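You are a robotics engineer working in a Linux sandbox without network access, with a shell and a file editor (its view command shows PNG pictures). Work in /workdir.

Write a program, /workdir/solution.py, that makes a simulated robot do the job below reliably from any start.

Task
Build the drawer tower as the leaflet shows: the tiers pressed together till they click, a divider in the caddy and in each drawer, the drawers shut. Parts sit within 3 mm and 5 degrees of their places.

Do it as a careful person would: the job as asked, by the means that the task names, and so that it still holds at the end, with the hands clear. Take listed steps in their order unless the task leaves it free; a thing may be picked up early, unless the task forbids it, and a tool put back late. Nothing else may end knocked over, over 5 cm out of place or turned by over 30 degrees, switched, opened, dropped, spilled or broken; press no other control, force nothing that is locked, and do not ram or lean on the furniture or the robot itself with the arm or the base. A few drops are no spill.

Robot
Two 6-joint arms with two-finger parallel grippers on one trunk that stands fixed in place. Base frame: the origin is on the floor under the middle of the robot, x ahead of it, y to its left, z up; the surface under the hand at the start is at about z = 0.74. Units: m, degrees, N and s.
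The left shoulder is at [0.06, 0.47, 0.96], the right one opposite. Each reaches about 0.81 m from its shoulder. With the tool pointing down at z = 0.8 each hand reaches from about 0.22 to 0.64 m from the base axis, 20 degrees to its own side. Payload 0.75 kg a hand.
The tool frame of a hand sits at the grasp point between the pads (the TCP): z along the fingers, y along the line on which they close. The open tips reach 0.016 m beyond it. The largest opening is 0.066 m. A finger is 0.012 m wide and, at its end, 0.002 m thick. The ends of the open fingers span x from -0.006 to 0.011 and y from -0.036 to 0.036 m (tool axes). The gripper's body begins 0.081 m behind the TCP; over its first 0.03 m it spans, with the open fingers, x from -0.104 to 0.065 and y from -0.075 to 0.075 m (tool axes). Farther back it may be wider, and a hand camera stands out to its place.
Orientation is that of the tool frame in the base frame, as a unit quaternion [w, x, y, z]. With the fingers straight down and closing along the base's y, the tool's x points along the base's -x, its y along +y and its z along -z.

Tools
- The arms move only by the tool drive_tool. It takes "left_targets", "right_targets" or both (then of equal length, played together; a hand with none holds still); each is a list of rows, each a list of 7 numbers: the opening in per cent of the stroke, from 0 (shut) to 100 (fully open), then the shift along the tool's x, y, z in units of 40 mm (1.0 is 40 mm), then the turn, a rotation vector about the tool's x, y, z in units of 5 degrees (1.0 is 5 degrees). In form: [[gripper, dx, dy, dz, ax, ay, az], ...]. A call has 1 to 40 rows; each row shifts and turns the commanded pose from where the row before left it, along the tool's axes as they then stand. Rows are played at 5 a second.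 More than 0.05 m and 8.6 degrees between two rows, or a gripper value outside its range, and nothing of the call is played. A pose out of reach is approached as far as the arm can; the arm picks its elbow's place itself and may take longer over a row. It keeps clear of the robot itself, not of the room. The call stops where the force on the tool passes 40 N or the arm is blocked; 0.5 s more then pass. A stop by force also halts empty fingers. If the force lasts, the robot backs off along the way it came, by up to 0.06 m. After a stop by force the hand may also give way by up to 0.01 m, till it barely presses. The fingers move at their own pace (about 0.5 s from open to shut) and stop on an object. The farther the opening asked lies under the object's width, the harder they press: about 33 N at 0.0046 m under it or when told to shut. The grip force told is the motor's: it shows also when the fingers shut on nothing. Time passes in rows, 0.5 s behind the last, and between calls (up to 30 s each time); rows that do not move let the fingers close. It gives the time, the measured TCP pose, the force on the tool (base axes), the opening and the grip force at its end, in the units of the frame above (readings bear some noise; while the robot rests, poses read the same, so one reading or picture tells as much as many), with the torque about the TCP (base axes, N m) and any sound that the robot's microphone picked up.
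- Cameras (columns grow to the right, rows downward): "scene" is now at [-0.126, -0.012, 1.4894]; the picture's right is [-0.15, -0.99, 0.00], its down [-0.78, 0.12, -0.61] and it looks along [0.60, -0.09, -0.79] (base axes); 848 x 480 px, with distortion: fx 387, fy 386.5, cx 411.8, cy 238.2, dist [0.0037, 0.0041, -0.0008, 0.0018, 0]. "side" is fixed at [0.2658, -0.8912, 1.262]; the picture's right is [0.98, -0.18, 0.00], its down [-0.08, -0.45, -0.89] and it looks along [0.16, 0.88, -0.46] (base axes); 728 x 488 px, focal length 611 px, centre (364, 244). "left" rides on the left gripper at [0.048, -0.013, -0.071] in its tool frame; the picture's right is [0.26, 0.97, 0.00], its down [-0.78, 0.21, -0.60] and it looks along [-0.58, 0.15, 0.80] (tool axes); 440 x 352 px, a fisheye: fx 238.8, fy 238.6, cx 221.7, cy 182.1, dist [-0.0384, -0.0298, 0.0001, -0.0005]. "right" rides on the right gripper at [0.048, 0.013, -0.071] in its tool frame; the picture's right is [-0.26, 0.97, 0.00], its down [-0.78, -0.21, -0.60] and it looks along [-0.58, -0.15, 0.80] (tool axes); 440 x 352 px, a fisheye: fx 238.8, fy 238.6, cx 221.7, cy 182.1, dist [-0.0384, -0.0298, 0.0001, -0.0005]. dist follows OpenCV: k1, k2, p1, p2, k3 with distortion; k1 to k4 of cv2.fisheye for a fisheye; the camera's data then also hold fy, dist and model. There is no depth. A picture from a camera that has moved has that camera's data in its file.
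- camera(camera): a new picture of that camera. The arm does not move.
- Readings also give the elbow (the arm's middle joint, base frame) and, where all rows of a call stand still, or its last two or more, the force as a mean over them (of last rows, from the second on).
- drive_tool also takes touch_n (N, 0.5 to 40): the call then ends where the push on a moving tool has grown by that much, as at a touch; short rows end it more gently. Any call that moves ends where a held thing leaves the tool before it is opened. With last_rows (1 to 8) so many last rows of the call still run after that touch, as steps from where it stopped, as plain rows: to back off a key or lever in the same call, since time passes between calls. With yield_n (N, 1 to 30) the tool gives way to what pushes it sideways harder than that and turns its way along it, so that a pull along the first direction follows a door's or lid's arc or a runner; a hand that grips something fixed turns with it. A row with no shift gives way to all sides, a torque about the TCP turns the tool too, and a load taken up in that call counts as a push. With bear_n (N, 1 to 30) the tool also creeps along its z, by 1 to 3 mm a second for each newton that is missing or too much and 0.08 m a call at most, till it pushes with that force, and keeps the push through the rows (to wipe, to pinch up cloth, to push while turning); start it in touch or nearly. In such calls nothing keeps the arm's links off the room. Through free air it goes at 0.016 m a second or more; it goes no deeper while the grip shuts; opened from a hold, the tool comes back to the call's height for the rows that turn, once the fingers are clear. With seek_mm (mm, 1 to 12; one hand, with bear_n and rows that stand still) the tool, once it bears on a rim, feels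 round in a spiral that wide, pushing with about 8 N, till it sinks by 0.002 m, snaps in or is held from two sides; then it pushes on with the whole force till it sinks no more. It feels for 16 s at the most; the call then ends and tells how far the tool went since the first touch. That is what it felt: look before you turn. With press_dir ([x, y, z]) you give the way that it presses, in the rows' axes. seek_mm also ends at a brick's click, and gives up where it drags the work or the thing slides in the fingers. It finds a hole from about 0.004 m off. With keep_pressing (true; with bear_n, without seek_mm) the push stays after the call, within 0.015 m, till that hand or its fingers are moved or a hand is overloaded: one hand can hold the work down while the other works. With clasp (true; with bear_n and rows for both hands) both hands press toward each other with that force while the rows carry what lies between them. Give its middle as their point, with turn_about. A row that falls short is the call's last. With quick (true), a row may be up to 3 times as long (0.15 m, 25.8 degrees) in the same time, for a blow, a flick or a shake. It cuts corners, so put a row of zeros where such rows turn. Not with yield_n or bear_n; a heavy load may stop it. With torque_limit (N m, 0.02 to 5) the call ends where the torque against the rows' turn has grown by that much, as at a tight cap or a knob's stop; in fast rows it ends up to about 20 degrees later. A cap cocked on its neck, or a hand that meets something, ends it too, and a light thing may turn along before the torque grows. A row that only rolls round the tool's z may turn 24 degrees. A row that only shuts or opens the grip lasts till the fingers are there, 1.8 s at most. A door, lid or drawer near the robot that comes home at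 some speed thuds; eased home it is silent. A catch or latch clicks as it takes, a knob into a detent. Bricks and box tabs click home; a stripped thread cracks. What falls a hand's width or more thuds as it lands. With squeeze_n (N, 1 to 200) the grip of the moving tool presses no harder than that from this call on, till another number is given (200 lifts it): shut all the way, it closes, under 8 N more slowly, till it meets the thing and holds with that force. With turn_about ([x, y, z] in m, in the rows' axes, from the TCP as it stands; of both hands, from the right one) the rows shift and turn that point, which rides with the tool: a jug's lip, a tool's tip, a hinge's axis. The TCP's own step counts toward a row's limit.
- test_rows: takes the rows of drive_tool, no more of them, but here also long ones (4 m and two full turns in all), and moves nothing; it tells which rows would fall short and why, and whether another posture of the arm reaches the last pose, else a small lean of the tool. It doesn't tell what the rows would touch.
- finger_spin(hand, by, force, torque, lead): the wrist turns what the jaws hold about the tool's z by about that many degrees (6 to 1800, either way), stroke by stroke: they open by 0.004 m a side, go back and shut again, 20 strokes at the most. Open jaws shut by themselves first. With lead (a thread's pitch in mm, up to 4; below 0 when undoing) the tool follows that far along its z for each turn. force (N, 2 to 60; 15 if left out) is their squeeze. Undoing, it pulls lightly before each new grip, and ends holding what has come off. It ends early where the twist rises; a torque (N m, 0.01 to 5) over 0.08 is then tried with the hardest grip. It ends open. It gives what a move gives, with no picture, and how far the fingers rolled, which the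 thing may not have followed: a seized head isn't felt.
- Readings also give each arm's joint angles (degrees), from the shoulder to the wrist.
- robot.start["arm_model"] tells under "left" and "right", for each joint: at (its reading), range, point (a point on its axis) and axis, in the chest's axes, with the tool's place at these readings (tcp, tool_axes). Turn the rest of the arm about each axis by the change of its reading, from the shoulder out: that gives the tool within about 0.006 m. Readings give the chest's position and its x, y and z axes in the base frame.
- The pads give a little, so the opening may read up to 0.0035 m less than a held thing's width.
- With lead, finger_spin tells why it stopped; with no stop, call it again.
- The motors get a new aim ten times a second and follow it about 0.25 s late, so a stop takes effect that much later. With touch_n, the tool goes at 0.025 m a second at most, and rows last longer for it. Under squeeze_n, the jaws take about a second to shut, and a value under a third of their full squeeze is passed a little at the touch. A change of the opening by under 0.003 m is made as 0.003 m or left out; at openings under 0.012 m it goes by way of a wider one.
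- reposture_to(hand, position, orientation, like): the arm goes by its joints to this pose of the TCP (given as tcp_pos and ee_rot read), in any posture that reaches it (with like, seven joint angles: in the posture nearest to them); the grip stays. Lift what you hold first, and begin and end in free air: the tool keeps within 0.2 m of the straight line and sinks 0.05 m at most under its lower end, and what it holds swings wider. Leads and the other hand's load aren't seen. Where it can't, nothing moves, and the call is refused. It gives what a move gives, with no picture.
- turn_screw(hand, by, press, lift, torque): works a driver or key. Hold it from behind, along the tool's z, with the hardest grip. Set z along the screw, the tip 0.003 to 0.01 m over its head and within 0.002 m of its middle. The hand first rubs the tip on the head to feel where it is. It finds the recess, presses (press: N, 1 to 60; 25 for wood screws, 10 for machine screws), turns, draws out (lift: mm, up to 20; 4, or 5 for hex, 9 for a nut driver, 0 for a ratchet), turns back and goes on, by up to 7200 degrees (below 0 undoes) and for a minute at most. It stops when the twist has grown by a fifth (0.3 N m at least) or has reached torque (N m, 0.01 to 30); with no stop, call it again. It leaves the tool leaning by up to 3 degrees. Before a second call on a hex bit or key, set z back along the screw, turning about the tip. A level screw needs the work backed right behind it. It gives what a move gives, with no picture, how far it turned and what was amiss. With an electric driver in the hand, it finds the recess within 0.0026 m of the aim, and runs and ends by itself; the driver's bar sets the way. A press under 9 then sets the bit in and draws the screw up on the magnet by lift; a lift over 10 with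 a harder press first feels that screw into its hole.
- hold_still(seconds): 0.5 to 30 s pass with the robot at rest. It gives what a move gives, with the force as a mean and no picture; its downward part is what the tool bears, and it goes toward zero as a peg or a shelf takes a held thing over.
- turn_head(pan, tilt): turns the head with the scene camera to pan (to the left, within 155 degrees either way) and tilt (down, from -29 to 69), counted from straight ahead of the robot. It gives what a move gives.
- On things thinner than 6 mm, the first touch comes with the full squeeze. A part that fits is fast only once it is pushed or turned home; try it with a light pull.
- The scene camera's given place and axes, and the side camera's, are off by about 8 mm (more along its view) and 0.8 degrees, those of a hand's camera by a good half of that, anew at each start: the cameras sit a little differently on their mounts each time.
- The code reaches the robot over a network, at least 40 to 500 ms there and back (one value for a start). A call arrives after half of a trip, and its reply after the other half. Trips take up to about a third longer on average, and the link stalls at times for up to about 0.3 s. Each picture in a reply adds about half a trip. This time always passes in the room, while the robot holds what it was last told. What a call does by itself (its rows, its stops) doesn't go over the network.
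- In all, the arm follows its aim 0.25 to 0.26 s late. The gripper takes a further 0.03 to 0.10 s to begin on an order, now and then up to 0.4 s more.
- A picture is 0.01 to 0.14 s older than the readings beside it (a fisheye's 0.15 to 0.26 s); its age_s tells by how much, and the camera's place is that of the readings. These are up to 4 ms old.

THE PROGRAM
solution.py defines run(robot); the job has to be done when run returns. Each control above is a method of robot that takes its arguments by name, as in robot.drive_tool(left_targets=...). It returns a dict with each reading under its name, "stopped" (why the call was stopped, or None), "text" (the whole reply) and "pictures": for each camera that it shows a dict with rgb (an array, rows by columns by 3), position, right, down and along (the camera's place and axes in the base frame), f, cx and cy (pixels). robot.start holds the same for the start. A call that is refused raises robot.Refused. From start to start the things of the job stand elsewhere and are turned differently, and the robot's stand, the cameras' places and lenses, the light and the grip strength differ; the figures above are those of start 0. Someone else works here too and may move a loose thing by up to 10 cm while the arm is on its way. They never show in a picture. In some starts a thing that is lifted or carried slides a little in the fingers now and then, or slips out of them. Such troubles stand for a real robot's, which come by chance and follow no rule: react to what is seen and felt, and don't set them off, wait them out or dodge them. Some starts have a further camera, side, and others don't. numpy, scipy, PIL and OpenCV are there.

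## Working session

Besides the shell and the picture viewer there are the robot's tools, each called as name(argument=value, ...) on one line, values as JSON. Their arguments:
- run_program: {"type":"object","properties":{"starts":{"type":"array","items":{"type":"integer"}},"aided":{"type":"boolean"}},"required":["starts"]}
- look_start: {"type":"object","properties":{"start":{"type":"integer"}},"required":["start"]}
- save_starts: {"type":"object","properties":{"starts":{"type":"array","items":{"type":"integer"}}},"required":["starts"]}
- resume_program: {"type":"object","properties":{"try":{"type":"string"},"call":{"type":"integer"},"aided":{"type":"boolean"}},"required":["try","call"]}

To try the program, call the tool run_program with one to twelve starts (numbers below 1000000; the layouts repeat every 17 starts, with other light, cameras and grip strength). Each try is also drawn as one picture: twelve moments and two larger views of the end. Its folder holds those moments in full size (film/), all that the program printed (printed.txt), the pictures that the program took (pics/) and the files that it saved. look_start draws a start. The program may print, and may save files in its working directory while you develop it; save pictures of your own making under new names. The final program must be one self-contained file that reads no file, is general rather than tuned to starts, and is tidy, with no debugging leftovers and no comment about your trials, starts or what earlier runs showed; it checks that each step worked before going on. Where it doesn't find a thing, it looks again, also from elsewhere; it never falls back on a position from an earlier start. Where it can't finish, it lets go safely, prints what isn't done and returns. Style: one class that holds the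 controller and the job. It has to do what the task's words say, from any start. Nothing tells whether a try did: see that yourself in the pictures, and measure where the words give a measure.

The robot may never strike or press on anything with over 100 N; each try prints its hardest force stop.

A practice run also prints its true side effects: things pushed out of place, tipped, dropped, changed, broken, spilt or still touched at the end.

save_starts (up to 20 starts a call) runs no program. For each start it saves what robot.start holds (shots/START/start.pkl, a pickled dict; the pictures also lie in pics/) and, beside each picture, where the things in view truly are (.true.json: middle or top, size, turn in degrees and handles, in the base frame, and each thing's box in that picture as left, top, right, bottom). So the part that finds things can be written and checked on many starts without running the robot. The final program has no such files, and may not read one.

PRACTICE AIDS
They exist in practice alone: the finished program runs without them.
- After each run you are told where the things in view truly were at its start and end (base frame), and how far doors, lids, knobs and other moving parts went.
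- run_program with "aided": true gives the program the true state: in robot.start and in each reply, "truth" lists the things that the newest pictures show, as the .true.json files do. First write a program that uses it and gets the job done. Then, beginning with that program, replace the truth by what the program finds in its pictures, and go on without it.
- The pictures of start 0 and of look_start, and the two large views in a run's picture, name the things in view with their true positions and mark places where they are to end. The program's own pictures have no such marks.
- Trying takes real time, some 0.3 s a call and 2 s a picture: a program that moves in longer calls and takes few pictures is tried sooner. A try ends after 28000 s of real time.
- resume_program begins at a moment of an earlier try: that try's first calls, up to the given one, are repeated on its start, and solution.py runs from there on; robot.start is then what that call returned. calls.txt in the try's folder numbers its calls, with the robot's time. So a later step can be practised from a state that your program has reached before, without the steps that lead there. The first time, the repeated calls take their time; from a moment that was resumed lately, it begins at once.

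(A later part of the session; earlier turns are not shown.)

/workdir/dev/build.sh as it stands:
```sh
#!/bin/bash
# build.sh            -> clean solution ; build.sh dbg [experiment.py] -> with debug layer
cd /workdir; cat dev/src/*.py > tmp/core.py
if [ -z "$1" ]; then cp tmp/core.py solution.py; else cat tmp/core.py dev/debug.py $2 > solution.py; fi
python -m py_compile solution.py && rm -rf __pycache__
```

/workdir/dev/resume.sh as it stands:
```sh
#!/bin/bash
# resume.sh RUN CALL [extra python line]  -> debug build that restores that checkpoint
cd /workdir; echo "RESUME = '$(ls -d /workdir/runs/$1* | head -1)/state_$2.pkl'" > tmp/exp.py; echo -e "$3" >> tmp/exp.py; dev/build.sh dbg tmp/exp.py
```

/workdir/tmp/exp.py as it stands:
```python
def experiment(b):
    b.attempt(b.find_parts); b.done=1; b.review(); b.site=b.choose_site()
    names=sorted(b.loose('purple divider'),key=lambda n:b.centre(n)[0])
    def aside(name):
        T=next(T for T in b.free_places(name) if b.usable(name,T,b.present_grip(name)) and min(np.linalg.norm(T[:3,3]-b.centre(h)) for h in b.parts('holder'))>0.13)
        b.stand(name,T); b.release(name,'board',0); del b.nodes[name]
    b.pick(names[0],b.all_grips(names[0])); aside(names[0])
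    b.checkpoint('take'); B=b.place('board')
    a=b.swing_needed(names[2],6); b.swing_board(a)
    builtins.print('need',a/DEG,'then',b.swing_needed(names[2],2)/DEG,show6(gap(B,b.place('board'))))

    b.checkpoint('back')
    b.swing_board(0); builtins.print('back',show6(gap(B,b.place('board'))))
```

```bash
cd /workdir && cat dev/src/5_handling.py && cat dev/debug.py
```

```text
    # ------------------------------------------------------------ taking and putting

    def all_grips(self, name, hands=HANDS):
        """The pinches of a part's walls, each with the tool's pose in the part's axes as its hold."""
        node, choices = self.nodes[name], []
        depth = {'holder': 7, 'purple divider': 11}.get(node.sort, 21)
        for rank, (x, y, rim, along) in enumerate(node.kind.walls):
            for hand, flip, lean in itertools.product(hands, (0, 180), (0, -10, 10, -20, 20, -30, 30, -40, 40)):
                hold = fingers_at(np.array([x, y, rim - depth]) * MM, (along + flip) * DEG, lean * DEG)
                choices.append(Record(hand=hand, hold=hold, cost=0.15 * min(rank, 3) + (lean / 30)**2))
        return choices

    def usable(self, name, T, choices, taking=False, limit=None):
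        """Those grips that an arm reaches, clear of all else, when the part is at T; the best first."""
        world, fit = self.obstacles(moved={} if self.nodes[name].parent in HANDS else {name: T}), []
        for choice in sorted(choices, key=lambda choice: choice.cost):
            q = self.posture(choice.hand, T @ choice.hold)
            if leeway(q) < (0 if taking else 4 * DEG):
                continue
            openings = (PINCH_OPEN if taking else RELEASE_OPEN,) + (() if 'divider' in name else (10 * MM,))
            room = [self.clearance(self.spheres(choice.hand, q, opening, False), world) for opening in openings]
            if min(room) > 2 * MM:
                cost = choice.cost + (max(0, 55 * DEG - q[2]) / (25 * DEG))**2 + max(0, 1 - room[0] / (6 * MM))
                fit.append(Record(**{**vars(choice), 'cost': cost + 0.3 * (q[5] / np.pi)**2}))
                if len(fit) == limit:
                    break
        return sorted(fit, key=lambda choice: choice.cost)

    def approach(self, name, wanted):
        """Brings open fingers over the best of the wanted grips, looking at the part on the way. Gives that grip."""
        choice = None
        for back in (70 * MM, 32 * MM, 32 * MM, 32 * MM):
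            options = self.usable(name, self.place(name), wanted, True, 40)
            if not options:
                raise RuntimeError(f'there is no way to take the {name}')
            choice = next((c for c in options if choice and c.hand == choice.hand and c.hold is choice.hold), options[0])
            goal = self.place(name) @ choice.hold
            if np.linalg.norm((goal - self.place(OTHER[choice.hand]))[:3, 3]) < 0.35:
                self.park(OTHER[choice.hand])
            self.travel(choice.hand, self.posture(choice.hand, goal @ shift(z=-back)), STROKE)
            self.expect(choice.hand, name)
            if back < 50 * MM and (abs(gap(goal, self.place(name) @ choice.hold)) < spread(8, 6)).all():
                return choice
        raise RuntimeError(f'the {name} does not stay in place')

    def pinch(self, name, wanted):
        """Shuts the fingers on a part in the best of the wanted grips. Gives that grip as it has turned out."""
        choice = self.approach(name, wanted)
        hand, goal = choice.hand, self.place(name) @ choice.hold
        self.glide(hand, goal @ shift(z=-26 * MM), grip=PINCH_OPEN)
        self.glide(hand, goal @ shift(z=-7 * MM))
        self.creep(hand, goal, spread([2, 1.5, 2.01], 2))
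        for _ in range(3):
            error = gap(goal, self.place(hand)) * [1, 0, 1, 0, 1, 0]
            opening = self.set_grip(hand, 0)
            if 0.8 * MM < opening < 9 * MM:
                choice.hold = nudge(choice.hold, error)
                return choice
            self.set_grip(hand, PINCH_OPEN)
            if opening < 14 * MM or 'divider' not in name:
                break
            self.settle(hand, shift(z=5 * MM) @ self.place(hand), spread(1.5, 2))  # they have caught the holder
        self.nodes[name].sure = False
        raise RuntimeError(f'the fingers have missed the {name}')

    def lift(self, name, hand, hold, doubt):
        """Lifts a pinched part off its seat; the hold is known to about so many mm and degrees."""
        up = self.place(name)[:3, 2]
        self.add(name, hand, inv(hold), spread(0.2, 0.2), self.nodes[name].sort)
        self.nodes[name].taken = hold
        self.loosen(name, self.sliding(name, doubt, doubt))
        self.glide(hand, pose(p=up * 20 * MM) @ self.place(hand), 3 * MM)
        self.glide(hand, shift(z=25 * MM) @ self.place(hand) @ shift(z=-10 * MM))

    def pick(self, name, wanted):
        """Takes a part by the best of the wanted grips and lifts it."""
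        choice = self.pinch(name, wanted)
        self.lift(name, choice.hand, choice.hold, 2.3)

    def sunk(self, name):
        """How far a part has slid down between the fingers since they took it."""
        node = self.nodes[name]
        return (apply(inv(node.T), TIP) - apply(node.taken, TIP))[2]

    def board_handle(self):
        empty = [name for name in self.parts('holder') if not self.held(name)]
        if not empty:
            raise RuntimeError('there is no empty holder to move the board by')
        return min(empty, key=lambda name: np.linalg.norm(self.centre(name) - SHOULDER['left']))

    def board_swing(self, angle):
        """How the board moves, in its own axes, when it is drawn by its handle: about a point beyond its middle."""
        lever = self.nodes[self.board_handle()].T[:3, 3]
        pivot = pose(p=-lever * BOARD_DRAG**2 / (lever @ lever))
        return pivot @ turn('z', angle) @ inv(pivot)

    def after_swing(self, name, angle):
        return self.place('board') @ self.board_swing(angle) @ self.place(name, 'board') if angle else self.place(name)

    def grasp_handle(self, hand, holder, angle):
        """Pinches a holder end to end. The more the elbow is bent, the less of the force limit goes to its friction."""
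        def postures(grip):
            return [self.posture(hand, self.after_swing(holder, a) @ grip.hold) for a in (0, angle)]

        world = self.obstacles()
        grips = [grip for grip in self.all_grips(holder, (hand,)) if min(map(leeway, postures(grip))) > 2 * DEG
                 and self.clearance(self.spheres(hand, postures(grip)[0], STROKE), world) > 0]
        if not grips:
            raise RuntimeError('there is no way to move the board')
        hold = max(grips, key=lambda grip: postures(grip)[0][2] - 0.1 * abs(postures(grip)[0][5])).hold
        self.park(OTHER[hand])
        self.travel(hand, self.posture(hand, self.place(holder) @ shift(z=45 * MM) @ hold), STROKE)
        self.expect(hand, holder)
        self.glide(hand, self.place(holder) @ shift(z=14 * MM) @ hold)
        for height in (12 * MM, -1 * MM):
            self.creep(hand, self.place(holder) @ shift(z=height) @ hold, spread([2, 2, 2], 2))
        self.set_grip(hand, 0)

    def swing_board(self, angle):
        """Swings the board till its left end stands nearer by that angle than at first, lifting a little to ease it."""
        hand, holder, pressing = 'left', self.board_handle(), 14 if angle < self.swung else -5
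        self.grasp_handle(hand, holder, angle - self.swung)
        hold = self.place(hand, holder)
        for _ in range(30):
            if abs(angle - self.swung) < 0.3 * DEG or self.arms[hand].opening < 35 * MM:
                break
            step, before = np.clip(angle - self.swung, -0.5 * DEG, 0.5 * DEG), self.place(hand)[:3, 3]
            goal = self.after_swing(holder, step)
            way = (goal - self.place(holder))[:3, 3]
            goal = pose((goal @ hold)[:3, :3], before + way + [0, 0, 0.3 * MM * (pressing + 6)])
            felt = self.glide(hand, goal, 3 * MM)[f'{hand}_force']
            pressing = felt[2]
            print('>>> slide', gap(goal, self.place(hand)) / spread(1, 1), felt, self.arms[hand].opening)
            step *= (self.place(hand)[:3, 3] - before) @ way / (way @ way)
            self.nodes['board'].T = self.place('board') @ self.board_swing(step)
            self.swung += step
            self.loosen('board', np.diag(spread([3, 3, 0], [0, 0, 0.5])**2))
            self.assume(holder, hand, inv(hold), spread([1, 1, 1e3], 1e3))
        self.relax(hand)
        self.set_grip(hand, STROKE)
        self.glide(hand, shift(z=45 * MM) @ self.place(hand))
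        self.resync(hand)
        for name in ('board', *self.loose()):
            if 'divider' not in name:
                self.loosen(name, np.diag(spread([5, 5, 0], [0, 0, 1])**2))
        self.see(self.snap(hand), holder)
        self.review()
        if abs(angle - self.swung) > DEG:
            raise RuntimeError('the board does not come along')

    def release(self, name, parent, height):
        """Lets go of a part that stands at that height in its new parent's axes, and draws the hand away."""
        hand = self.nodes[name].parent
        self.lay_flat(name, parent, height)
        self.set_grip(hand, RELEASE_OPEN)
        self.withdraw(hand)

    def withdraw(self, hand, distance=50 * MM):
        self.glide(hand, self.place(hand) @ shift(z=-distance), 10 * MM)
        self.resync(hand)

    def lower(self, name, goal):
        """Lowers a held part to a pose in short moves, or till it is felt to stand: it may hang lower than believed."""
        hand, least = self.nodes[name].parent, 12
        for _ in range(12):
            height = max(0, gap(goal, self.place(name))[2] - 5 * MM)
            felt = self.glide(name, goal @ shift(z=height), 3 * MM)[f'{hand}_force'][2]
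            if height == 0 or felt > least + 9:
                break
            least = min(least, felt)

    def stand(self, name, T):
        """Stands a held part on the board."""
        hand = self.nodes[name].parent
        self.travel(hand, self.posture(hand, T @ shift(z=36 * MM) @ self.place(hand, name)))
        self.settle(name, T @ shift(z=21 * MM), spread([3, 3, 4], 1.5))
        self.lower(name, T @ shift(z=-4 * MM))

    def put(self, name, T):
        """Sets a held box down on the board."""
        hand = self.nodes[name].parent
        self.stand(name, T)
        self.release(name, 'board', -self.nodes[name].kind.low[2])
        self.set_grip(hand, STROKE)
        self.expect(hand, name)

    def footprints(self, names):
        return {name: apply(self.place(name), self.nodes[name].kind.coarse.points) for name in names}

    @staticmethod
    def within(points, T, low, high):
        local = apply(inv(T), points)[:, :2]
        return ((local > low) & (local < high)).all(1).any()

    def on_board(self, T, margin):
        return (abs(apply(inv(self.place('board')), T[:3, 3])[:2]) < BOARD - margin).all()

    def free_places(self, name, zones=()):
        """Level poses for a box on free places of the board, off the tower's site and these zones; the handiest first."""
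        kind, here, board = self.nodes[name].kind, self.place(name), self.place('board')
        taken = [points[::4] for points in self.footprints(set(self.parts()) - set(self.family(name))).values()]
        taken += [apply(T, lattice(low + 5 * MM, high - 5 * MM, 0.02)) for T, (low, high) in [(self.site, SITE), *zones]]
        spots = apply(board, lattice(0.03 - BOARD, BOARD - 0.03, 0.012))
        reach = cdist(spots[:, :2], [SHOULDER[hand][:2] for hand in HANDS]).min(1)
        inside = (BOARD - abs(apply(inv(board), spots)[:, :2])).min(1)
        cost = np.linalg.norm(spots - here[:3, 3], axis=1) + 3 * np.maximum(0, reach - 0.48) + 3 * np.maximum(0, 0.06 - inside)
        places = []
        for angle in np.arange(0, 360, 15) * DEG:
            axes = turn('z', angle)[:3, :2]
            low, high = (spots @ axes + end[:2] for end in (kind.low, kind.high))
            room = np.maximum(low[:, None] - np.vstack(taken) @ axes, np.vstack(taken) @ axes - high[:, None]).max(2).min(1)
            swing = abs((angle - heading(here) + np.pi) % (2 * np.pi) - np.pi)
            total = cost + 0.03 * swing + 15 * np.maximum(0, 18 * MM - room)
            places += [(total[k], *spots[k, :2], angle) for k in np.flatnonzero(room > 6 * MM)]
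        return (self.level(*place[1:], -kind.low[2]) for place in sorted(places))

    def relocate(self, name, wanted, zones=()):
        """Puts a box on a free place, if it can be on one where one of the wanted grips takes it."""
        now = self.usable(name, self.place(name), self.all_grips(name), True)
        places = list(self.free_places(name, zones)) if now else []
        for T in itertools.chain((T for T in places if self.usable(name, T, wanted, True, 1)), places):
            both = self.usable(name, T, now, limit=12)
            if both:
                self.pick(name, both)
                return self.put(name, T)
        raise RuntimeError(f'there is no way to bring the {name} to a free place')

    def present_grip(self, name):
        hand = self.nodes[name].parent
        return [Record(hand=hand, hold=self.place(hand, name), cost=0)]

    def set_down(self, name):
        for T in self.free_places(name):
            if self.usable(name, T, self.present_grip(name)):
                return self.put(name, T)
        raise RuntimeError(f'there is no free place for the {name}')

    def grips_for(self, name, uses, hands=HANDS, choices=None):
        choices = choices or self.all_grips(name, hands)
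        for T in uses:
            choices = self.usable(name, T, choices)
        return choices

    def grip_will_do(self, name, uses):
        return self.sunk(name) < (4 if 'purple' in name else 8) * MM and self.grips_for(name, uses, choices=self.present_grip(name))

    def regrip(self, name, uses):
        """Stands a divider on the board and shifts the parted fingers along it, to a grip that will do at these poses."""
        hand = self.nodes[name].parent
        side = self.place(hand, name)[1, 1]
        alike = [grip for grip in self.all_grips(name, (hand,)) if grip.hold[1, 1] * side > 0]
        wanted = self.grips_for(name, uses, choices=alike)
        for T in self.free_places(name):
            if self.usable(name, T, self.present_grip(name)) and self.usable(name, T, wanted):
                hold = self.usable(name, T, wanted)[0].hold
                self.stand(name, T)
                self.lay_flat(name, 'board', 0)
                self.set_grip(hand, REGRIP_OPEN)
                self.glide(hand, self.place(name) @ hold, 3 * MM)
                self.settle(hand, self.place(name) @ hold, spread([3, 2, 2], 3))
                self.set_grip(hand, 0)
                self.lift(name, hand, hold, 4)
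                return self.see(self.snap(hand), name)
        raise RuntimeError(f'there is no free place for the {name}')

    def fetch(self, name, uses, hands=HANDS):
        """Gets a box into a grip that will do at all the poses where it is to be used."""
        if self.nodes[name].parent in HANDS:
            if self.nodes[name].parent in hands and self.grip_will_do(name, uses):
                return
            self.set_down(name)
        wanted = self.grips_for(name, uses, hands)
        if not self.usable(name, self.place(name), wanted, True, 1):
            self.relocate(name, wanted)
        self.pick(name, wanted)

    # ------------------------------------------------------------ fitting one part to another

    def spectate(self, name, target, poses, view):
        """Sets the other hand's camera to watch a held part, out of its way to these poses on the target.

        The view is (focus, azimuth, elevation, distance) in the target's axes.
        """
        hand, T = self.nodes[name].parent, self.place(target)
        postures = [self.posture(hand, T @ local @ self.place(hand, name)) for local in poses]
        focus, azimuth, elevation, distance = view
        azimuth += (0, 20, -20)[self.troubles % 3]
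        for way in (np.linspace(self.arms[hand].q, postures[0], 8)[5:-1], ()):
            coming = np.vstack([self.spheres(hand, q, RELEASE_OPEN) for q in (*way, *postures)])
            if self.watch(OTHER[hand], apply(T, focus), heading(T) + azimuth * DEG, elevation * DEG, distance, coming):
                return
        raise RuntimeError(f'the {OTHER[hand]} camera finds no place to look from')

    def bring(self, name, target, poses, view, own=False):
        """Brings a held part to the first of its poses on the target, with the other hand's camera watching."""
        hand = self.nodes[name].parent
        self.park(hand)
        self.spectate(name, target, poses, view)
        self.expect(OTHER[hand], target)
        self.travel(hand, self.posture(hand, self.place(target) @ poses[0] @ self.place(hand, name)))
        if self.parked(OTHER[hand]):
            self.spectate(name, target, poses, view)
        self.loosen(name, self.sliding(name, 1, 1))
        self.observe(name, target, own)
        if self.sunk(name) > 8 * MM:
            raise RuntimeError(f'the {name} has slid in the fingers')

    def observe(self, name, target, own=False):
        """Measures a held part and its target together. Gives the part's pose in the target's axes."""
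        hand, seen = self.nodes[name].parent, set()
        parts = (name,) if self.covers(name, target) else (target, name)
        for camera in (OTHER[hand], hand)[:1 + own]:
            pic = self.snap(camera)
            self.loosen(name, self.sliding(name, 0.15, 0.15))
            seen |= {part for part in parts if self.see(pic, part)}
        for part in set(parts) - seen:
            raise RuntimeError(f'the {part} is not where it should be')
        return self.place(name, target)

    def covers(self, name, target):
        """Tells whether a tier hangs so close over another that it hides the rim."""
        return name in TIERS and self.place(name, target)[2, 3] < TIER + 60 * MM

    def align(self, name, target, local, tolerance, own=False):
        """Moves a held part till the cameras show it at a pose on its target."""
        for _ in range(3):
            self.creep(name, self.place(target) @ local, tolerance)
            self.observe(name, target, own)
            if (abs(gap(self.place(name, target), local)) < 2.5 * tolerance).all():
                break

    def touched(self, name, target, mm=1.5):
        """After a contact both the held part and the tower may have given way."""
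        root = self.root(target)
        self.loosen(name, self.sliding(name, 0.7, 1))
        self.loosen(root, self.sliding(root, mm, 1))


# ======== debugging layer (dev only)
import pickle, time, traceback, os, builtins
RESUME = None
OUTF = open('dbg.txt', 'w')
def print(*a, **k):
    builtins.print(*a, file=OUTF, flush=True)
    if str(a[0]).startswith(('Trouble', 'Not done')): builtins.print(LOG.calls, str(a[0])[:110])
np.set_printoptions(precision=2, suppress=True, linewidth=200)
KNAME = {id(k): n for n, k in KINDS.items()}
LOG = Record(pics=[], fits=[], calls=0, tag='', truth=None, moves=[], drives=[], t=0)
_locate, _prepare = locate, prepare
def show6(s): return np.round(s / spread(1, 1), 1)
def prepare(data):
    pic = _prepare(data); pic.index = len(LOG.pics); LOG.pics.append(({**data, 'rgb': cv2.imencode('.jpg', np.asarray(data['rgb'], np.uint8), [cv2.IMWRITE_JPEG_QUALITY, 97, cv2.IMWRITE_JPEG_SAMPLING_FACTOR, cv2.IMWRITE_JPEG_SAMPLING_FACTOR_444])[1]}, LOG.truth)); return pic
def locate(pic, group, others, guesses, covariance):
    t = time.process_time(); fit = _locate(pic, group, others, guesses, covariance)
    LOG.fits.append(dict(pic=pic.index, group=[(KNAME[id(k)], T) for k, T in group], others=[(KNAME[id(k)], T) for k, T in others],
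                         guesses=guesses, cov=covariance, T=fit and fit.T, score=fit and fit.score, size=fit and fit.size, tag=LOG.tag, secs=time.process_time() - t))
    return fit
class Spy:
    def __init__(s, robot): s._r = robot; s.start = robot.start; s.Refused = robot.Refused; LOG.truth = robot.start.get('truth')
    def __getattr__(s, name):
        def call(**k):
            r = getattr(s._r, name)(**k); LOG.calls += 1
            if name == 'camera': LOG.truth = r.get('truth')
            else:
                LOG.t = r.get('t'); LOG.moves.append((LOG.calls, name, k, {a: b for a, b in r.items() if a not in ('pictures', 'truth')}))
                odd = [l for l in r['text'].split('\n') if l and not l.startswith(('left_', 'right_', 't:', 'chest', 'head pan', 'left joints allow', 'right joints allow', 'stops so far'))]
                if odd: print('   !!', LOG.calls, odd)
            return r
        return call
class Debug(TowerBuilder):
    def truth_error(s, name):
        node = s.nodes[name]; sort = node.sort
        if sort == 'holder': name = s.family(name)[-1]; node = s.nodes[name]; sort = node.sort
        if not LOG.truth or sort == 'holder': return ''
        things = LOG.truth['things'] if isinstance(LOG.truth, dict) else LOG.truth
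        if isinstance(things, dict): things = [t for v in things.values() for t in (v['things'] if isinstance(v, dict) else v)]
        c = apply(s.place(name), {'drawer': [0, -.0118, .02], 'shut drawer': [0, -.0118, .02], 'caddy': [0, 0, .0285]}.get(sort, (node.kind.low + node.kind.high) / 2))
        near = [t for t in things if all(w in t['name'] for w in sort.replace('shut', '').split())]
        if not near: return ''
        t = min(near, key=lambda t: np.linalg.norm(c - t['centre'])); m = 180 if 'divider' in sort else 360
        s.terr = (c - t['centre']) * 1e3
        return f"T {np.round((c - t['centre']) * 1e3, 1)} {(heading(s.place(name)) / DEG - t['yaw'] + m / 2) % m - m / 2:.1f} {np.arccos(min(1, s.place(name)[2, 2])) / DEG:.1f}/{t['tilt']}"
    def measure(s, pic, name, *a, **k):
        LOG.tag = name; n = len(LOG.fits); before = s.place(name, pic.camera); sd = np.sqrt(np.diag(s.doubt(name, pic.camera)))
        s.surprise = 0; ok = super().measure(pic, name, *a, **k)
        print(f"  c{LOG.calls} p{pic.index} f{n} {pic.camera[:5]} {name}: {'ok' if ok else 'NO'}", ' '.join(f"{f['score'] or 0:.2f}/{f['size'] or 0:.0f}" for f in LOG.fits[n:]),
              f's{s.surprise:.0f}', show6(gap(before, s.place(name, pic.camera))), 'sd', show6(sd), s.truth_error(name))
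        return ok
    def orient(s, pic, name):
        before = s.nodes[name].lead; T = s.nodes[name].T; super().orient(pic, name)
        if s.nodes[name].lead != before: print(f"  lead {name} {s.nodes[name].lead:.2f}", 'flipped' * bool(abs(T - s.nodes[name].T).max() > 1))
    def drive(s, hand, path, *a, **k):
        arm = s.arms[hand]; before = arm.q, arm.way, arm.aim
        r = super().drive(hand, path, *a, **k)
        LOG.drives.append((LOG.calls, hand, *before, np.array(path), arm.q, arm.way, arm.aim)); return r
    def observe(s, name, target, *a):
        T = super().observe(name, target, *a); e = []
        for n in (name, target if target in TIERS else s.nodes[target].parent):
            s.terr = None; s.truth_error(n); e.append(s.terr)
        print(f'> c{LOG.calls} rel', show6(gap(pose(), T @ (turn('z', np.pi) if T[0, 0] < 0 else pose()))), 'off', None if e[0] is None or e[1] is None else np.round((e[0] - e[1]) @ s.place(target)[:3, :3], 1))
        return T
    def checkpoint(s, tag):
        print(f'== {tag}: call {LOG.calls} t {LOG.t}')
        state = {k: v for k, v in s.__dict__.items() if k != 'robot' and not callable(v)}
        state['nodes'] = {k: Record(**{**vars(n), 'kind': None}) for k, n in s.nodes.items()}
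        pickle.dump(state, open(f'state_{LOG.calls}.pkl', 'wb'))
    def restore(s, path):
        s.__dict__.update(pickle.load(open(path, 'rb')))
        for n in s.nodes.values(): n.kind = KINDS.get(n.sort); n.T = pose(Rotation.from_matrix(n.T[:3, :3]).as_matrix(), n.T[:3, 3])
        if not hasattr(s, 'backdrop'): s.backdrop = s.place('board') @ shift(y=0.3)
def traced_method(name):
    def method(s, *a, **k):
        if name == 'attempt': s.checkpoint(f'{a[0].__name__} {list(a[1:])}')
        elif name == 'get_clear': s.checkpoint('get_clear')
        else: print(f'- c{LOG.calls} {name}', [x for x in a if isinstance(x, str)])
        return getattr(TowerBuilder, name)(s, *a, **k)
    method.__name__ = name
    return method
STEPS = ('attempt', 'fit_drawer', 'fit_divider', 'stack', 'shut', 'press', 'get_clear', 'find', 'set_down')
for _n in STEPS + ('push_knob', 'regrip', 'swing_board', 'finish', 'inspect', 'pick', 'put', 'relocate', 'align', 'release', 'recover'):
    if hasattr(TowerBuilder, _n) and _n not in Debug.__dict__: setattr(Debug, _n, traced_method(_n))
def run(robot):
    t = time.process_time()
    if RESUME:
        b = Debug.__new__(Debug); b.robot = Spy(robot); b.restore(RESUME); LOG.calls = int(RESUME.split('_')[-1][:-4])
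    else: b = Debug(Spy(robot))
    try: experiment(b)
    except Exception: print(traceback.format_exc()[-700:]); builtins.print(traceback.format_exc().splitlines()[-1])
    b.checkpoint('end'); print('cpu', time.process_time() - t, 'pics', len(LOG.pics))
    pickle.dump(LOG.__dict__, open('log.pkl', 'wb'))
def experiment(b): b.build()
```

```bash
cd /workdir && cat dev/src/4_motion.py; cat dev/sum.sh dev/show.sh
```

```text
    # ------------------------------------------------------------ moving

    @staticmethod
    def read_joints(reply, hand):
        w, x, y, z = reply[f'{hand}_ee_rot']
        return joints(hand, pose(Rotation.from_quat([x, y, z, w]).as_matrix(), reply[f'{hand}_tcp_pos']))

    def take(self, reply):
        """Takes in a reply's readings. The farther an arm has moved, the less is known of its wandering errors."""
        for hand, arm in self.arms.items():
            q = self.read_joints(reply, hand)
            arm.opening = reply[f'{hand}_opening']
            if np.linalg.norm(gap(chain(hand, q)[0], chain(hand, arm.q)[0]) / spread(0.3, 0.1)) > 1:
                kept = np.exp(-np.linalg.norm(q - arm.q) / 0.7 - 0.015)
                slots = slice(arm.slots.start + 6, arm.slots.stop)
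                self.covariance[slots] *= kept
                self.covariance[:, slots] *= kept
                self.covariance[slots, slots] += np.diag((1 - kept**2) * WANDER**2)
                arm.bias[6:] *= kept
                arm.q = q
        heard = reply.get('heard') or ''
        self.clicks += heard.count('snap') - heard.count('pop')
        return reply

    def drive(self, hand, path, grip=None, **options):
        """Leads a hand through joint readings, aiming ahead of each joint by its friction. Gives the last reply.

        With grip, the jaws go evenly to that opening on the way.
        """
        arm = self.arms[hand]
        aims, last = [arm.aim], arm.q
        for q in path:
            step = np.where(((q - last) * arm.way > 0) | (abs(q - last) > 0.06 * DEG), q - last, 0)
            way = np.where(step != 0, np.sign(step), arm.way)
            aim = aims[-1] + step + (way - arm.way) * arm.slack
            size = gap(chain(hand, aims[-1])[0], chain(hand, aim)[0]).reshape(2, 3)
            rows = int((np.linalg.norm(size, axis=1) / [0.04, 7 * DEG]).max()) + 1
            aims += list(np.linspace(aims[-1], aim, rows + 1)[1:])
            last, arm.way = last + step, way
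        poses = [chain(hand, aim)[0] for aim in aims]
        grips = np.linspace(arm.grip, arm.grip if grip is None else grip, len(poses))
        rows = [np.r_[np.clip(100 * g / STROKE, 0, 100), gap(A, B) / spread(40, 5)].tolist()
                for g, A, B in zip(grips[1:], poses, poses[1:])]
        arm.aim, arm.grip = aims[-1], grips[-1]
        for i in range(0, len(rows), 40):
            reply = self.take(self.robot.drive_tool(**{f'{hand}_targets': rows[i:i + 40]}, **options))
            if reply['stopped'] or 'out of reach' in reply['text']:
                self.resync(hand)
                break
        self.check_grips()
        if reply['stopped'] and 'left the tool' not in reply['stopped']:
            raise RuntimeError(f'the {hand} arm stopped: {reply["stopped"]}')
        return reply

    def check_grips(self):
        """A part that has left the fingers is taken to lie below them till it is found."""
        for hand, arm in self.arms.items():
            name = self.held(hand)
            if name and arm.opening < 0.8 * MM:
                self.suppose(name, self.nodes[name].sort, self.place(name), 15, 12)
                raise RuntimeError(f'the {name} has slipped out of the fingers')

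    def resync(self, hand):
        """In free air the aim lies within friction of the readings."""
        arm = self.arms[hand]
        arm.aim = arm.q + SAG + arm.way * arm.slack

    def relax(self, hand):
        """Takes the aim of an arm that pushes back to where the arm is."""
        arm = self.arms[hand]
        self.drive(hand, np.linspace(arm.q, 2 * arm.q + SAG + arm.way * arm.slack - arm.aim, 7)[1:])

    def set_grip(self, hand, opening, rows=1):
        """Moves the jaws alone. Gives the opening that they reach."""
        self.drive(hand, [self.arms[hand].q] * rows, opening)
        return self.arms[hand].opening

    def posture(self, hand, T):
        """The joint readings at which the tool truly stands at T."""
        return joints(hand, T) - self.offsets(hand)

    def nearest_posture(self, hand, T):
        """As posture, but where a joint is at its limit the tool keeps its place and leans."""
        q, limits = self.posture(hand, T), (LOWEST - 2 * DEG, HIGHEST + 2 * DEG)
        if leeway(q) > -2 * DEG:
            return q
        return least_squares(lambda q: gap(T, chain(hand, q + self.offsets(hand))[0]) / spread(1, 10),
                             np.clip(q, LOWEST, HIGHEST), bounds=limits).x

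    def glide(self, name, goal, stride=8 * MM, **options):
        """Moves a hand, or what it holds, straight to a pose."""
        hand = name if name in HANDS else self.nodes[name].parent
        start, grip = self.place(name), self.place(hand, name)
        step = gap(start, goal)
        count = int(max(np.linalg.norm(step[:3]) / stride, np.linalg.norm(step[3:]) / (3 * DEG))) + 1
        path = [self.nearest_posture(hand, nudge(start, step * k / count) @ grip) for k in range(1, count + 1)]
        return self.drive(hand, path, **options)

    def trim(self, name, goal, tolerance):
        """One move of a hand, or what it holds, to a pose close by, unless that promises nothing. Tells if it moved.

        A small one uses only the joints that are worth it, since a joint that has to turn back does so unevenly.
        How far it then overshoots teaches its friction.
        """
        hand = name if name in HANDS else self.nodes[name].parent
        arm, error = self.arms[hand], gap(self.place(name), goal) / tolerance
        effect, tries = self.sensitivity(name, None)[:, arm.slots][:, :6] / tolerance[:, None], []
        for used in list(itertools.product((1, 0), repeat=6))[:-1]:
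            A = effect * used
            step = np.linalg.solve(A.T @ A + np.eye(6) / (10 * DEG)**2, A.T @ error)
            scatter = np.where(step * arm.way < 0, 0.08 * DEG + 0.25 * arm.slack, 0.07 * DEG)
            tries.append((((error - A @ step)**2).sum() + ((A * scatter)**2).sum(), step))
        left, step = min(tries, key=lambda tried: tried[0])
        if left > 0.75 * (error**2).sum():
            return False
        q, way = np.clip(arm.q + step, LOWEST - 2 * DEG, HIGHEST + 2 * DEG), arm.way
        self.drive(hand, [q])
        overshoot = np.clip((arm.q - q) * arm.way + 0.05 * DEG, -0.4 * DEG, 0.4 * DEG) * (arm.way != way)
        arm.slack = np.clip(arm.slack - [0.1, 0.25, 0.15, 0.08, 0.08, 0.08] * overshoot, 0.2 * SLACK, 2 * SLACK)
        return True

    def settle(self, name, goal, tolerance):
        """Brings a hand, or what it holds, within a tolerance of a pose by the readings."""
        for _ in range(4):
            if (abs(gap(self.place(name), goal)) < tolerance).all() or not self.trim(name, goal, tolerance):
                break

    def creep(self, name, goal, tolerance, stride=4 * MM):
        """Goes to a pose in short moves, each of which also takes out what the last one erred."""
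        start = self.place(name)
        way = apply(inv(goal), start[:3, 3]) * (tolerance[:3] == tolerance[:3].max())
        count = int(np.linalg.norm(way) / stride + 0.5)
        for k in range(count - 1, -1, -1):
            self.trim(name, goal @ pose(p=way * k / count), tolerance)
        self.settle(name, goal, tolerance)

    def obstacles(self, arm=None, moved=None):
        """What a hand has to keep clear of: the parts that lie about, some maybe moved, and the given arm."""
        places = {name: self.place(name) for name in self.parts() if self.nodes[self.root(name)].parent not in HANDS}
        places.update(moved or {})
        blocks = [(inv(T), low, high) for name, T in places.items()
                  for low, high in zip(self.nodes[name].kind.fine.low, self.nodes[name].kind.fine.high)]
        board = inv(self.place('board')) if 'board' in self.nodes else None
        blocks.append((pose(), [-1, -1, 0], [0.18, 1, 0.84]))
        if board is not None:
            blocks.append((inv(self.backdrop), [-0.4, 0, 0], [0.4, 1, 0.27]))
        frames, low, high = map(np.array, zip(*blocks))
        return Record(frames=frames, middle=(low + high) / 2, half=(high - low) / 2, board=board,
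                      spheres=self.spheres(arm, self.arms[arm].q, self.arms[arm].grip) if arm else np.zeros((0, 4)))

    def spheres(self, hand, q, opening, loaded=True):
        """Spheres in the base frame that stand for an arm and what it holds."""
        T, places, _ = chain(hand, q + self.offsets(hand))
        spheres, name = hand_spheres(opening), self.held(hand)
        if name and loaded:
            points = apply(self.nodes[name].T, self.nodes[name].kind.coarse.points[::3])
            spheres = np.vstack([spheres, np.c_[points, np.zeros(len(points))]])
        return np.vstack([np.c_[apply(T, spheres[:, :3]), spheres[:, 3]], arm_spheres(places)])

    @staticmethod
    def clearance(spheres, world):
        """The least distance from the spheres to the obstacles."""
        points, radii = spheres[:, :3], spheres[:, 3]
        local = points @ world.frames[:, :3, :3].transpose(0, 2, 1) + (world.frames[:, :3, 3] - world.middle)[:, None]
        room = np.linalg.norm(np.maximum(abs(local) - world.half[:, None], 0), axis=2).min(0)
        floor = np.full(len(points), BOARD_TOP - BOARD_THICKNESS)
        if world.board is not None:
            u, v, _ = apply(world.board, points).T
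            floor[(abs(u) < BOARD[0]) & (abs(v) < BOARD[1])] = BOARD_TOP
            floor[(radii > 0) & (v > 0) & ((abs(u) > BOARD[0]) | (v > BOARD[1]))] = BOARD_TOP + 0.06
        room = np.minimum(np.minimum(room, points[:, 2] - floor), 0.66 - abs(points[:, 1]))
        if len(world.spheres):
            room = np.minimum(room, (cdist(points, world.spheres[:, :3]) - world.spheres[:, 3]).min(1) - 10 * MM)
        return (room - radii).min()

    def route(self, hand, goal, grip=None):
        """A path to a posture that keeps clear of everything, as little lifted as will do; None if there is none."""
        arm, world = self.arms[hand], self.obstacles(OTHER[hand])

        def room(q):
            return self.clearance(self.spheres(hand, q, max(arm.grip, arm.opening, grip or 0)), world)

        def lifted(q, degrees):
            return np.clip(q + np.array([0, -1, 0, 0, 1, 0]) * degrees * DEG, LOWEST - 2 * DEG, HIGHEST + 2 * DEG)

        ends, best = [(q, room(q) - 3 * MM) for q in (arm.q, goal)], (-20 * MM, None)
        lifts = sorted(itertools.product((0, 5, 10, 18, 28), repeat=2), key=sum)
        for detour, (a, b) in itertools.product(([], [self.parking(hand)]), lifts):
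            corners = [arm.q, lifted(arm.q, a), *detour, lifted(goal, b), goal]
            path = [q for p, r in zip(corners, corners[1:]) if abs(r - p).max() > 0
                    for q in np.linspace(p, r, int(np.linalg.norm((r - p) / [3, 3, 4, 7, 6, 7]) / DEG) + 2)[1:]]
            spare = np.inf
            for q in path:
                wanted = min(0.03, *(least + 0.06 * np.linalg.norm(q - end) for end, least in ends))
                spare = min(spare, (room(q) - wanted) * (1 if wanted > 25 * MM else 3))
                if spare < best[0]:
                    break
            if spare > 0:
                return path or [goal]
            if spare > best[0] + 2 * MM:
                best = spare, path
        return best[1]

    def in_free_air(self, hand):
        arm = self.arms[hand]
        return self.clearance(self.spheres(hand, arm.q, arm.opening), self.obstacles()) > 12 * MM

    def travel(self, hand, goal, grip=None):
        """Takes a hand through free air to a posture; the other arm makes way if it must."""
        other, met = OTHER[hand], False
        for _ in range(4):
            path = self.route(hand, goal, grip)
            if (met or path is None) and not self.parked(other) and self.in_free_air(other):
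                for arm in (other, hand, other):
                    self.drive(arm, self.route(arm, self.parking(arm)) or [self.arms[arm].q])
                path = self.route(hand, goal, grip)
            if path is None:
                raise RuntimeError(f'the {hand} arm finds no free way')
            met = 'other arm' in self.drive(hand, path, grip)['text']
            if len(path) > 3:
                self.resync(hand)
            if (abs(gap(chain(hand, self.arms[hand].q)[0], chain(hand, goal)[0])) < spread(14, 4)).all():
                return
        raise RuntimeError(f'the {hand} arm does not arrive')

    @staticmethod
    def parking(hand):
        return joints(hand, shift(0.33, 0.44 * np.sign(SHOULDER[hand][1]), 1.08) @ turn('y', -15 * DEG) @ DOWN)

    def parked(self, hand):
        return abs(self.arms[hand].q - self.parking(hand)).max() < 5 * DEG

    def park(self, *hands):
        for hand in hands or HANDS:
            if not self.parked(hand):
                self.travel(hand, self.parking(hand))

    def watch(self, hand, target, azimuth, elevation, distance, coming=()):
        """Puts a hand's camera where it sees a point from about that direction, clear of the spheres to come.

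        Tells whether there is such a place.
        """
        world = self.obstacles(OTHER[hand])
        if len(coming):
            world.spheres = coming
        mount = self.place(f'{hand} camera', hand)
        thick = world.spheres[world.spheres[:, 3] > 0]
        choices = itertools.product(range(-90, 91, 15), (0, -10, 10, 20, 30), (0, 0.025, 0.05, 0.09), range(-90, 91, 18))
        for swing, tilt, back, roll in sorted(choices, key=lambda c: np.linalg.norm(np.divide(c, (25, 12, 0.03, 90)))):
            sight = pose(p=target) @ turn('z', azimuth + swing * DEG) @ turn('y', np.pi / 2 + elevation + tilt * DEG)
            camera = sight @ shift(z=-distance - back) @ turn('z', roll * DEG + np.pi / 2) @ turn('x', -20 * DEG)
            q = self.posture(hand, camera @ inv(mount))
            if leeway(q) < 3 * DEG or any(self.clearance(self.spheres(hand, q, opening), world) < room
                                          for opening, room in ((STROKE, 0.02), (STROKE / 3, 0.01))):
                continue
            ray = np.linspace(camera[:3, 3], target, 12)
            if (cdist(ray, thick[:, :3]) > thick[:, 3] + 0.015).all():
                self.travel(hand, q, 0 if self.held(hand) else STROKE)
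                return True
        return False
#!/bin/bash
# sum.sh RUN [from] -> only the notable lines
/workdir/dev/show.sh $1 "$2" | grep -E '^(==|>|Trouble|Not done|[A-Za-z]*Error|cpu)|NO |!!| s([3-9][0-9]|[0-9]{3,}) '
#!/bin/bash
# show.sh RUN [from-pattern] -> compact dbg.txt
f=$(ls -d /workdir/runs/$1* | head -1)/dbg.txt; if [ -n "$2" ]; then sed -n "/$2/,\$p" $f; else cat $f; fi | sed -E 's/ sd \[[^]]*\]//; s/\[ +/[/g; s/ +/ /g; s/\. / /g; s/\.\]/]/g; s/-0 /0 /g; s/ (divider|casing)//g; s/holder of /H-/' | cut -c1-${W:-170}
```

```bash
cd /workdir && dev/resume.sh 042_start113 667 && grep -n '^==' runs/042_start113*/dbg.txt | tail -8
```

```text
467:== get_clear: call 704 t 1326.0
471:== get_clear: call 708 t 1331.0
475:== get_clear: call 712 t 1336.3
479:== get_clear: call 716 t 1341.6
483:== get_clear: call 720 t 1346.8
487:== get_clear: call 724 t 1352.2
491:== get_clear: call 728 t 1357.5
493:== end: call 731 t 1362.6
```

resume_program(try="042_start113", call=667, aided=true)

```text
start 113: the program ran to its end; ended at 1447 s after 96 calls; force stops 2, the hardest at 40 N; side effects: none; picture: runs/043_start113/film.png
truly, at the start (base frame, m): small cream drawer middle [0.415, 0.148, 0.773], turned 171.0 degrees; low purple divider middle [0.564, 0.112, 0.767], turned -102.0 degrees; small cream drawer middle [0.484, 0.336, 0.773], turned -157.0 degrees; low purple divider middle [0.611, 0.102, 0.767], turned -102.0 degrees; small cream drawer middle [0.616, 0.248, 0.773], turned -14.0 degrees; low purple divider middle [0.658, 0.092, 0.767], turned -102.0 degrees; tall yellow divider middle [0.549, -0.202, 0.776], turned -102.0 degrees; pink casing middle [0.385, -0.339, 0.778], turned 107.0 degrees; teal casing middle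 [0.396, -0.095, 0.778], turned 159.0 degrees; white brush caddy middle [0.543, -0.416, 0.786], turned -103.0 degrees; grey work board middle [0.493, -0.032, 0.752], turned -102.0 degrees; white casing middle [0.537, -0.041, 0.778], turned -102.0 degrees
truly, at the end (base frame, m): small cream drawer middle [0.386, 0.003, 0.78], turned -175.0 degrees; low purple divider middle [0.388, -0.01, 0.778], turned 5.0 degrees; small cream drawer middle [0.385, 0.004, 0.872], turned -175.0 degrees; low purple divider middle [0.387, -0.01, 0.824], turned 5.0 degrees; small cream drawer middle [0.386, 0.003, 0.826], turned -175.0 degrees; low purple divider middle [0.387, -0.009, 0.87], turned 5.0 degrees; tall yellow divider middle [0.386, -0.017, 0.921], turned -175.0 degrees; pink casing middle [0.387, -0.01, 0.824], turned -175.0 degrees; teal casing middle [0.387, -0.009, 0.87], turned -175.0 degrees; white brush caddy middle [0.386, -0.009, 0.924], turned -175.0 degrees
691 Trouble: the left arm stopped: stopped in row 3 (left hand): the force on the tool passed its limit at 40 N (t
709 Trouble: the left arm stopped: stopped in row 2 (left hand): the force on the tool passed its limit at 40 N (t
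```

```bash
cd /workdir && W=190 dev/show.sh 043_start113
```

```text
== return_board []: call 667 t 0
 c670 p0 f0 scene white: ok 0.71/126 s5 [-0.4 -0.2 -0.3 -0.1 0.2 -0.1] 
- c670 swing_board []
 c672 p1 f1 left H-purple 2: ok 0.76/67 s2 [1 1.2 -0.4 0.1 0.1 0.5] 
>>> slide [7.62 2.07 1.68 -0.37 1.02 -0.55] [-7.5, 7.1, -11.9] 0.0498
>>> slide [-0.98 -0.86 -0.85 -0.3 -0.07 0.19] [-20.3, 16.2, 9.0] 0.0502
>>> slide [4.43 0.89 1.51 -0.2 0.48 -0.2 ] [-11.9, 9.5, -11.1] 0.0498
>>> slide [-0.54 -0.79 -0.16 0 -0.37 0.02] [-20.5, 15.0, 9.6] 0.0498
>>> slide [3.99 0.43 3.01 -0.02 0.31 0.02] [-18.2, 13.8, 1.4] 0.0498
>>> slide [2.12 -0.16 1.13 -0.06 0.47 0.17] [-17.6, 13.6, -0.7] 0.0498
>>> slide [0.42 -0.81 1.53 -0.25 0.14 0.41] [-12.5, 7.3, -2.5] 0.0498
>>> slide [2.24 0.46 -0.14 -0.01 0.05 0.14] [-17.7, 13.9, -0.8] 0.0498
>>> slide [1.3 -0.74 1.19 0.16 -0.06 0.24] [-17.2, 13.0, -4.4] 0.0498
>>> slide [0.44 -0.36 0.2 0.09 0 0.48] [-16.3, 12.4, -5.6] 0.0498
>>> slide [2.2 0.41 -1.45 -0.47 0.41 0.12] [-22.7, 15.7, -0.5] 0.0502
>>> slide [4 1.82 -0.54 -0.34 0.42 -0.05] [-27.9, 17.5, 4.1] 0.0498
 !! 691 ['stopped in row 3 (left hand): the force on the tool passed its limit at 40 N (the readings are from after the stop); the commanded pose is now the measured one']
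Trouble: the left arm stopped: stopped in row 3 (left hand): the force on the tool passed its limit at 40 N (the readings are from after the stop); the commanded pose is now the measured one
== get_clear: call 691 t 1282.2
- c695 find ['white']
- c695 inspect ['white']
 c697 p3 f2 left white: ok 0.61/274 0.61/274 s6 [1.5 -0.7 0.9 -0.2 -0.5 -0.6] T [-4.1 0.7 -1.6] 0.6 0.9/0
- c697 swing_board []
 c700 p4 f4 left H-purple 2: ok 0.75/66 s4 [1.2 4.7 -0.9 0.3 -0.2 0.4] 
>>> slide [7.46 1.59 2.37 -0.32 0.9 -0.44] [-15.2, 14.0, 3.3] 0.0498
>>> slide [5.62 1.56 0.02 -0.73 1.06 -0.22] [-28.8, 21.6, 9.1] 0.0502
 !! 709 ['stopped in row 2 (left hand): the force on the tool passed its limit at 40 N (the readings are from after the stop); the commanded pose is now the measured one']
Trouble: the left arm stopped: stopped in row 2 (left hand): the force on the tool passed its limit at 40 N (the readings are from after the stop); the commanded pose is now the measured one
== get_clear: call 709 t 1323.7
- c713 find ['white']
- c713 inspect ['white']
 c715 p6 f5 left white: ok 0.62/269 0.62/269 s1 [2 -0.1 0.7 0.1 -0.3 -0.2] T [-5.5 1.6 -1.7] 0.5 0.9/1
- c715 swing_board []
 c718 p7 f7 left H-purple 2: ok 0.75/68 s2 [0.3 3.2 -0.9 0.3 0 0.4] 
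>>> slide [7.46 1.67 2.35 -0.67 0.64 -0.35] [-15.3, 11.9, 2.3] 0.0502
>>> slide [4.97 1.44 -0.07 -0.69 1.04 -0.11] [-22.3, 17.6, 10.1] 0.0502
>>> slide [6.17 1.79 1.65 -0.73 1.04 -0.18] [-19.4, 14.0, -2.2] 0.0502
>>> slide [-1.38 1.55 1.5 0.11 -0.56 -0.08] [-25.0, 18.7, 7.6] 0.0498
>>> slide [2.99 1.52 2.76 -0.21 0.52 0.01] [-27.9, 21.1, 3.4] 0.0502
 !! 729 ['stopped in row 3 (left hand): the held thing left the tool; the commanded pose is now the measured one']
>>> slide [-15.42 -7.82 -3.89 1.72 -2.1 0.84] [-1.7, 1.4, -0.3] 0.0
 c733 p8 f8 left H-purple 2: ok 0.43/60 0.65/59 s17 [10.4 -16.1 0.8 -0.2 0.1 2.8] 
 c735 p9 f10 scene white: ok 0.54/120 s14 [0.6 -8.5 0.1 0 -0.2 2.4] 
== finish []: call 735 t 1381.5
 c736 p10 f11 scene white: ok 0.53/120 s4 [0.3 -0.1 0 0 -0.1 0.2] 
- c736 finish []
 c738 p11 f12 left white: ok 0.28/313 0.55/296 s396 [31.7 0.1 1.6 0.1 0.1 0.4] T [-3.2 2.2 -0.9] 1.1 0.6/1
>>> ajar {'drawer 1': np.float64(0.0004470608409904153), 'drawer 2': np.float64(5.651727148112129e-05), 'drawer 3': np.float64(7.494414214437306e-05)}
- c738 push_knob []
- c746 push_knob []
- c753 push_knob []
 c762 p12 f17 left white: ok 0.56/299 0.56/299 s2 [2.7 0.9 1.7 0.5 -0.1 -0.4] T [-4.4 1.7 -1.9] 0.8 0.7/1
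>>> ajar {'drawer 1': np.float64(-0.00010562374445488576), 'drawer 2': np.float64(0.00034212999753416296), 'drawer 3': np.float64(-0.0003815909953537311)}
== end: call 763 t 1446.7
cpu 8.706454527 pics 13
```

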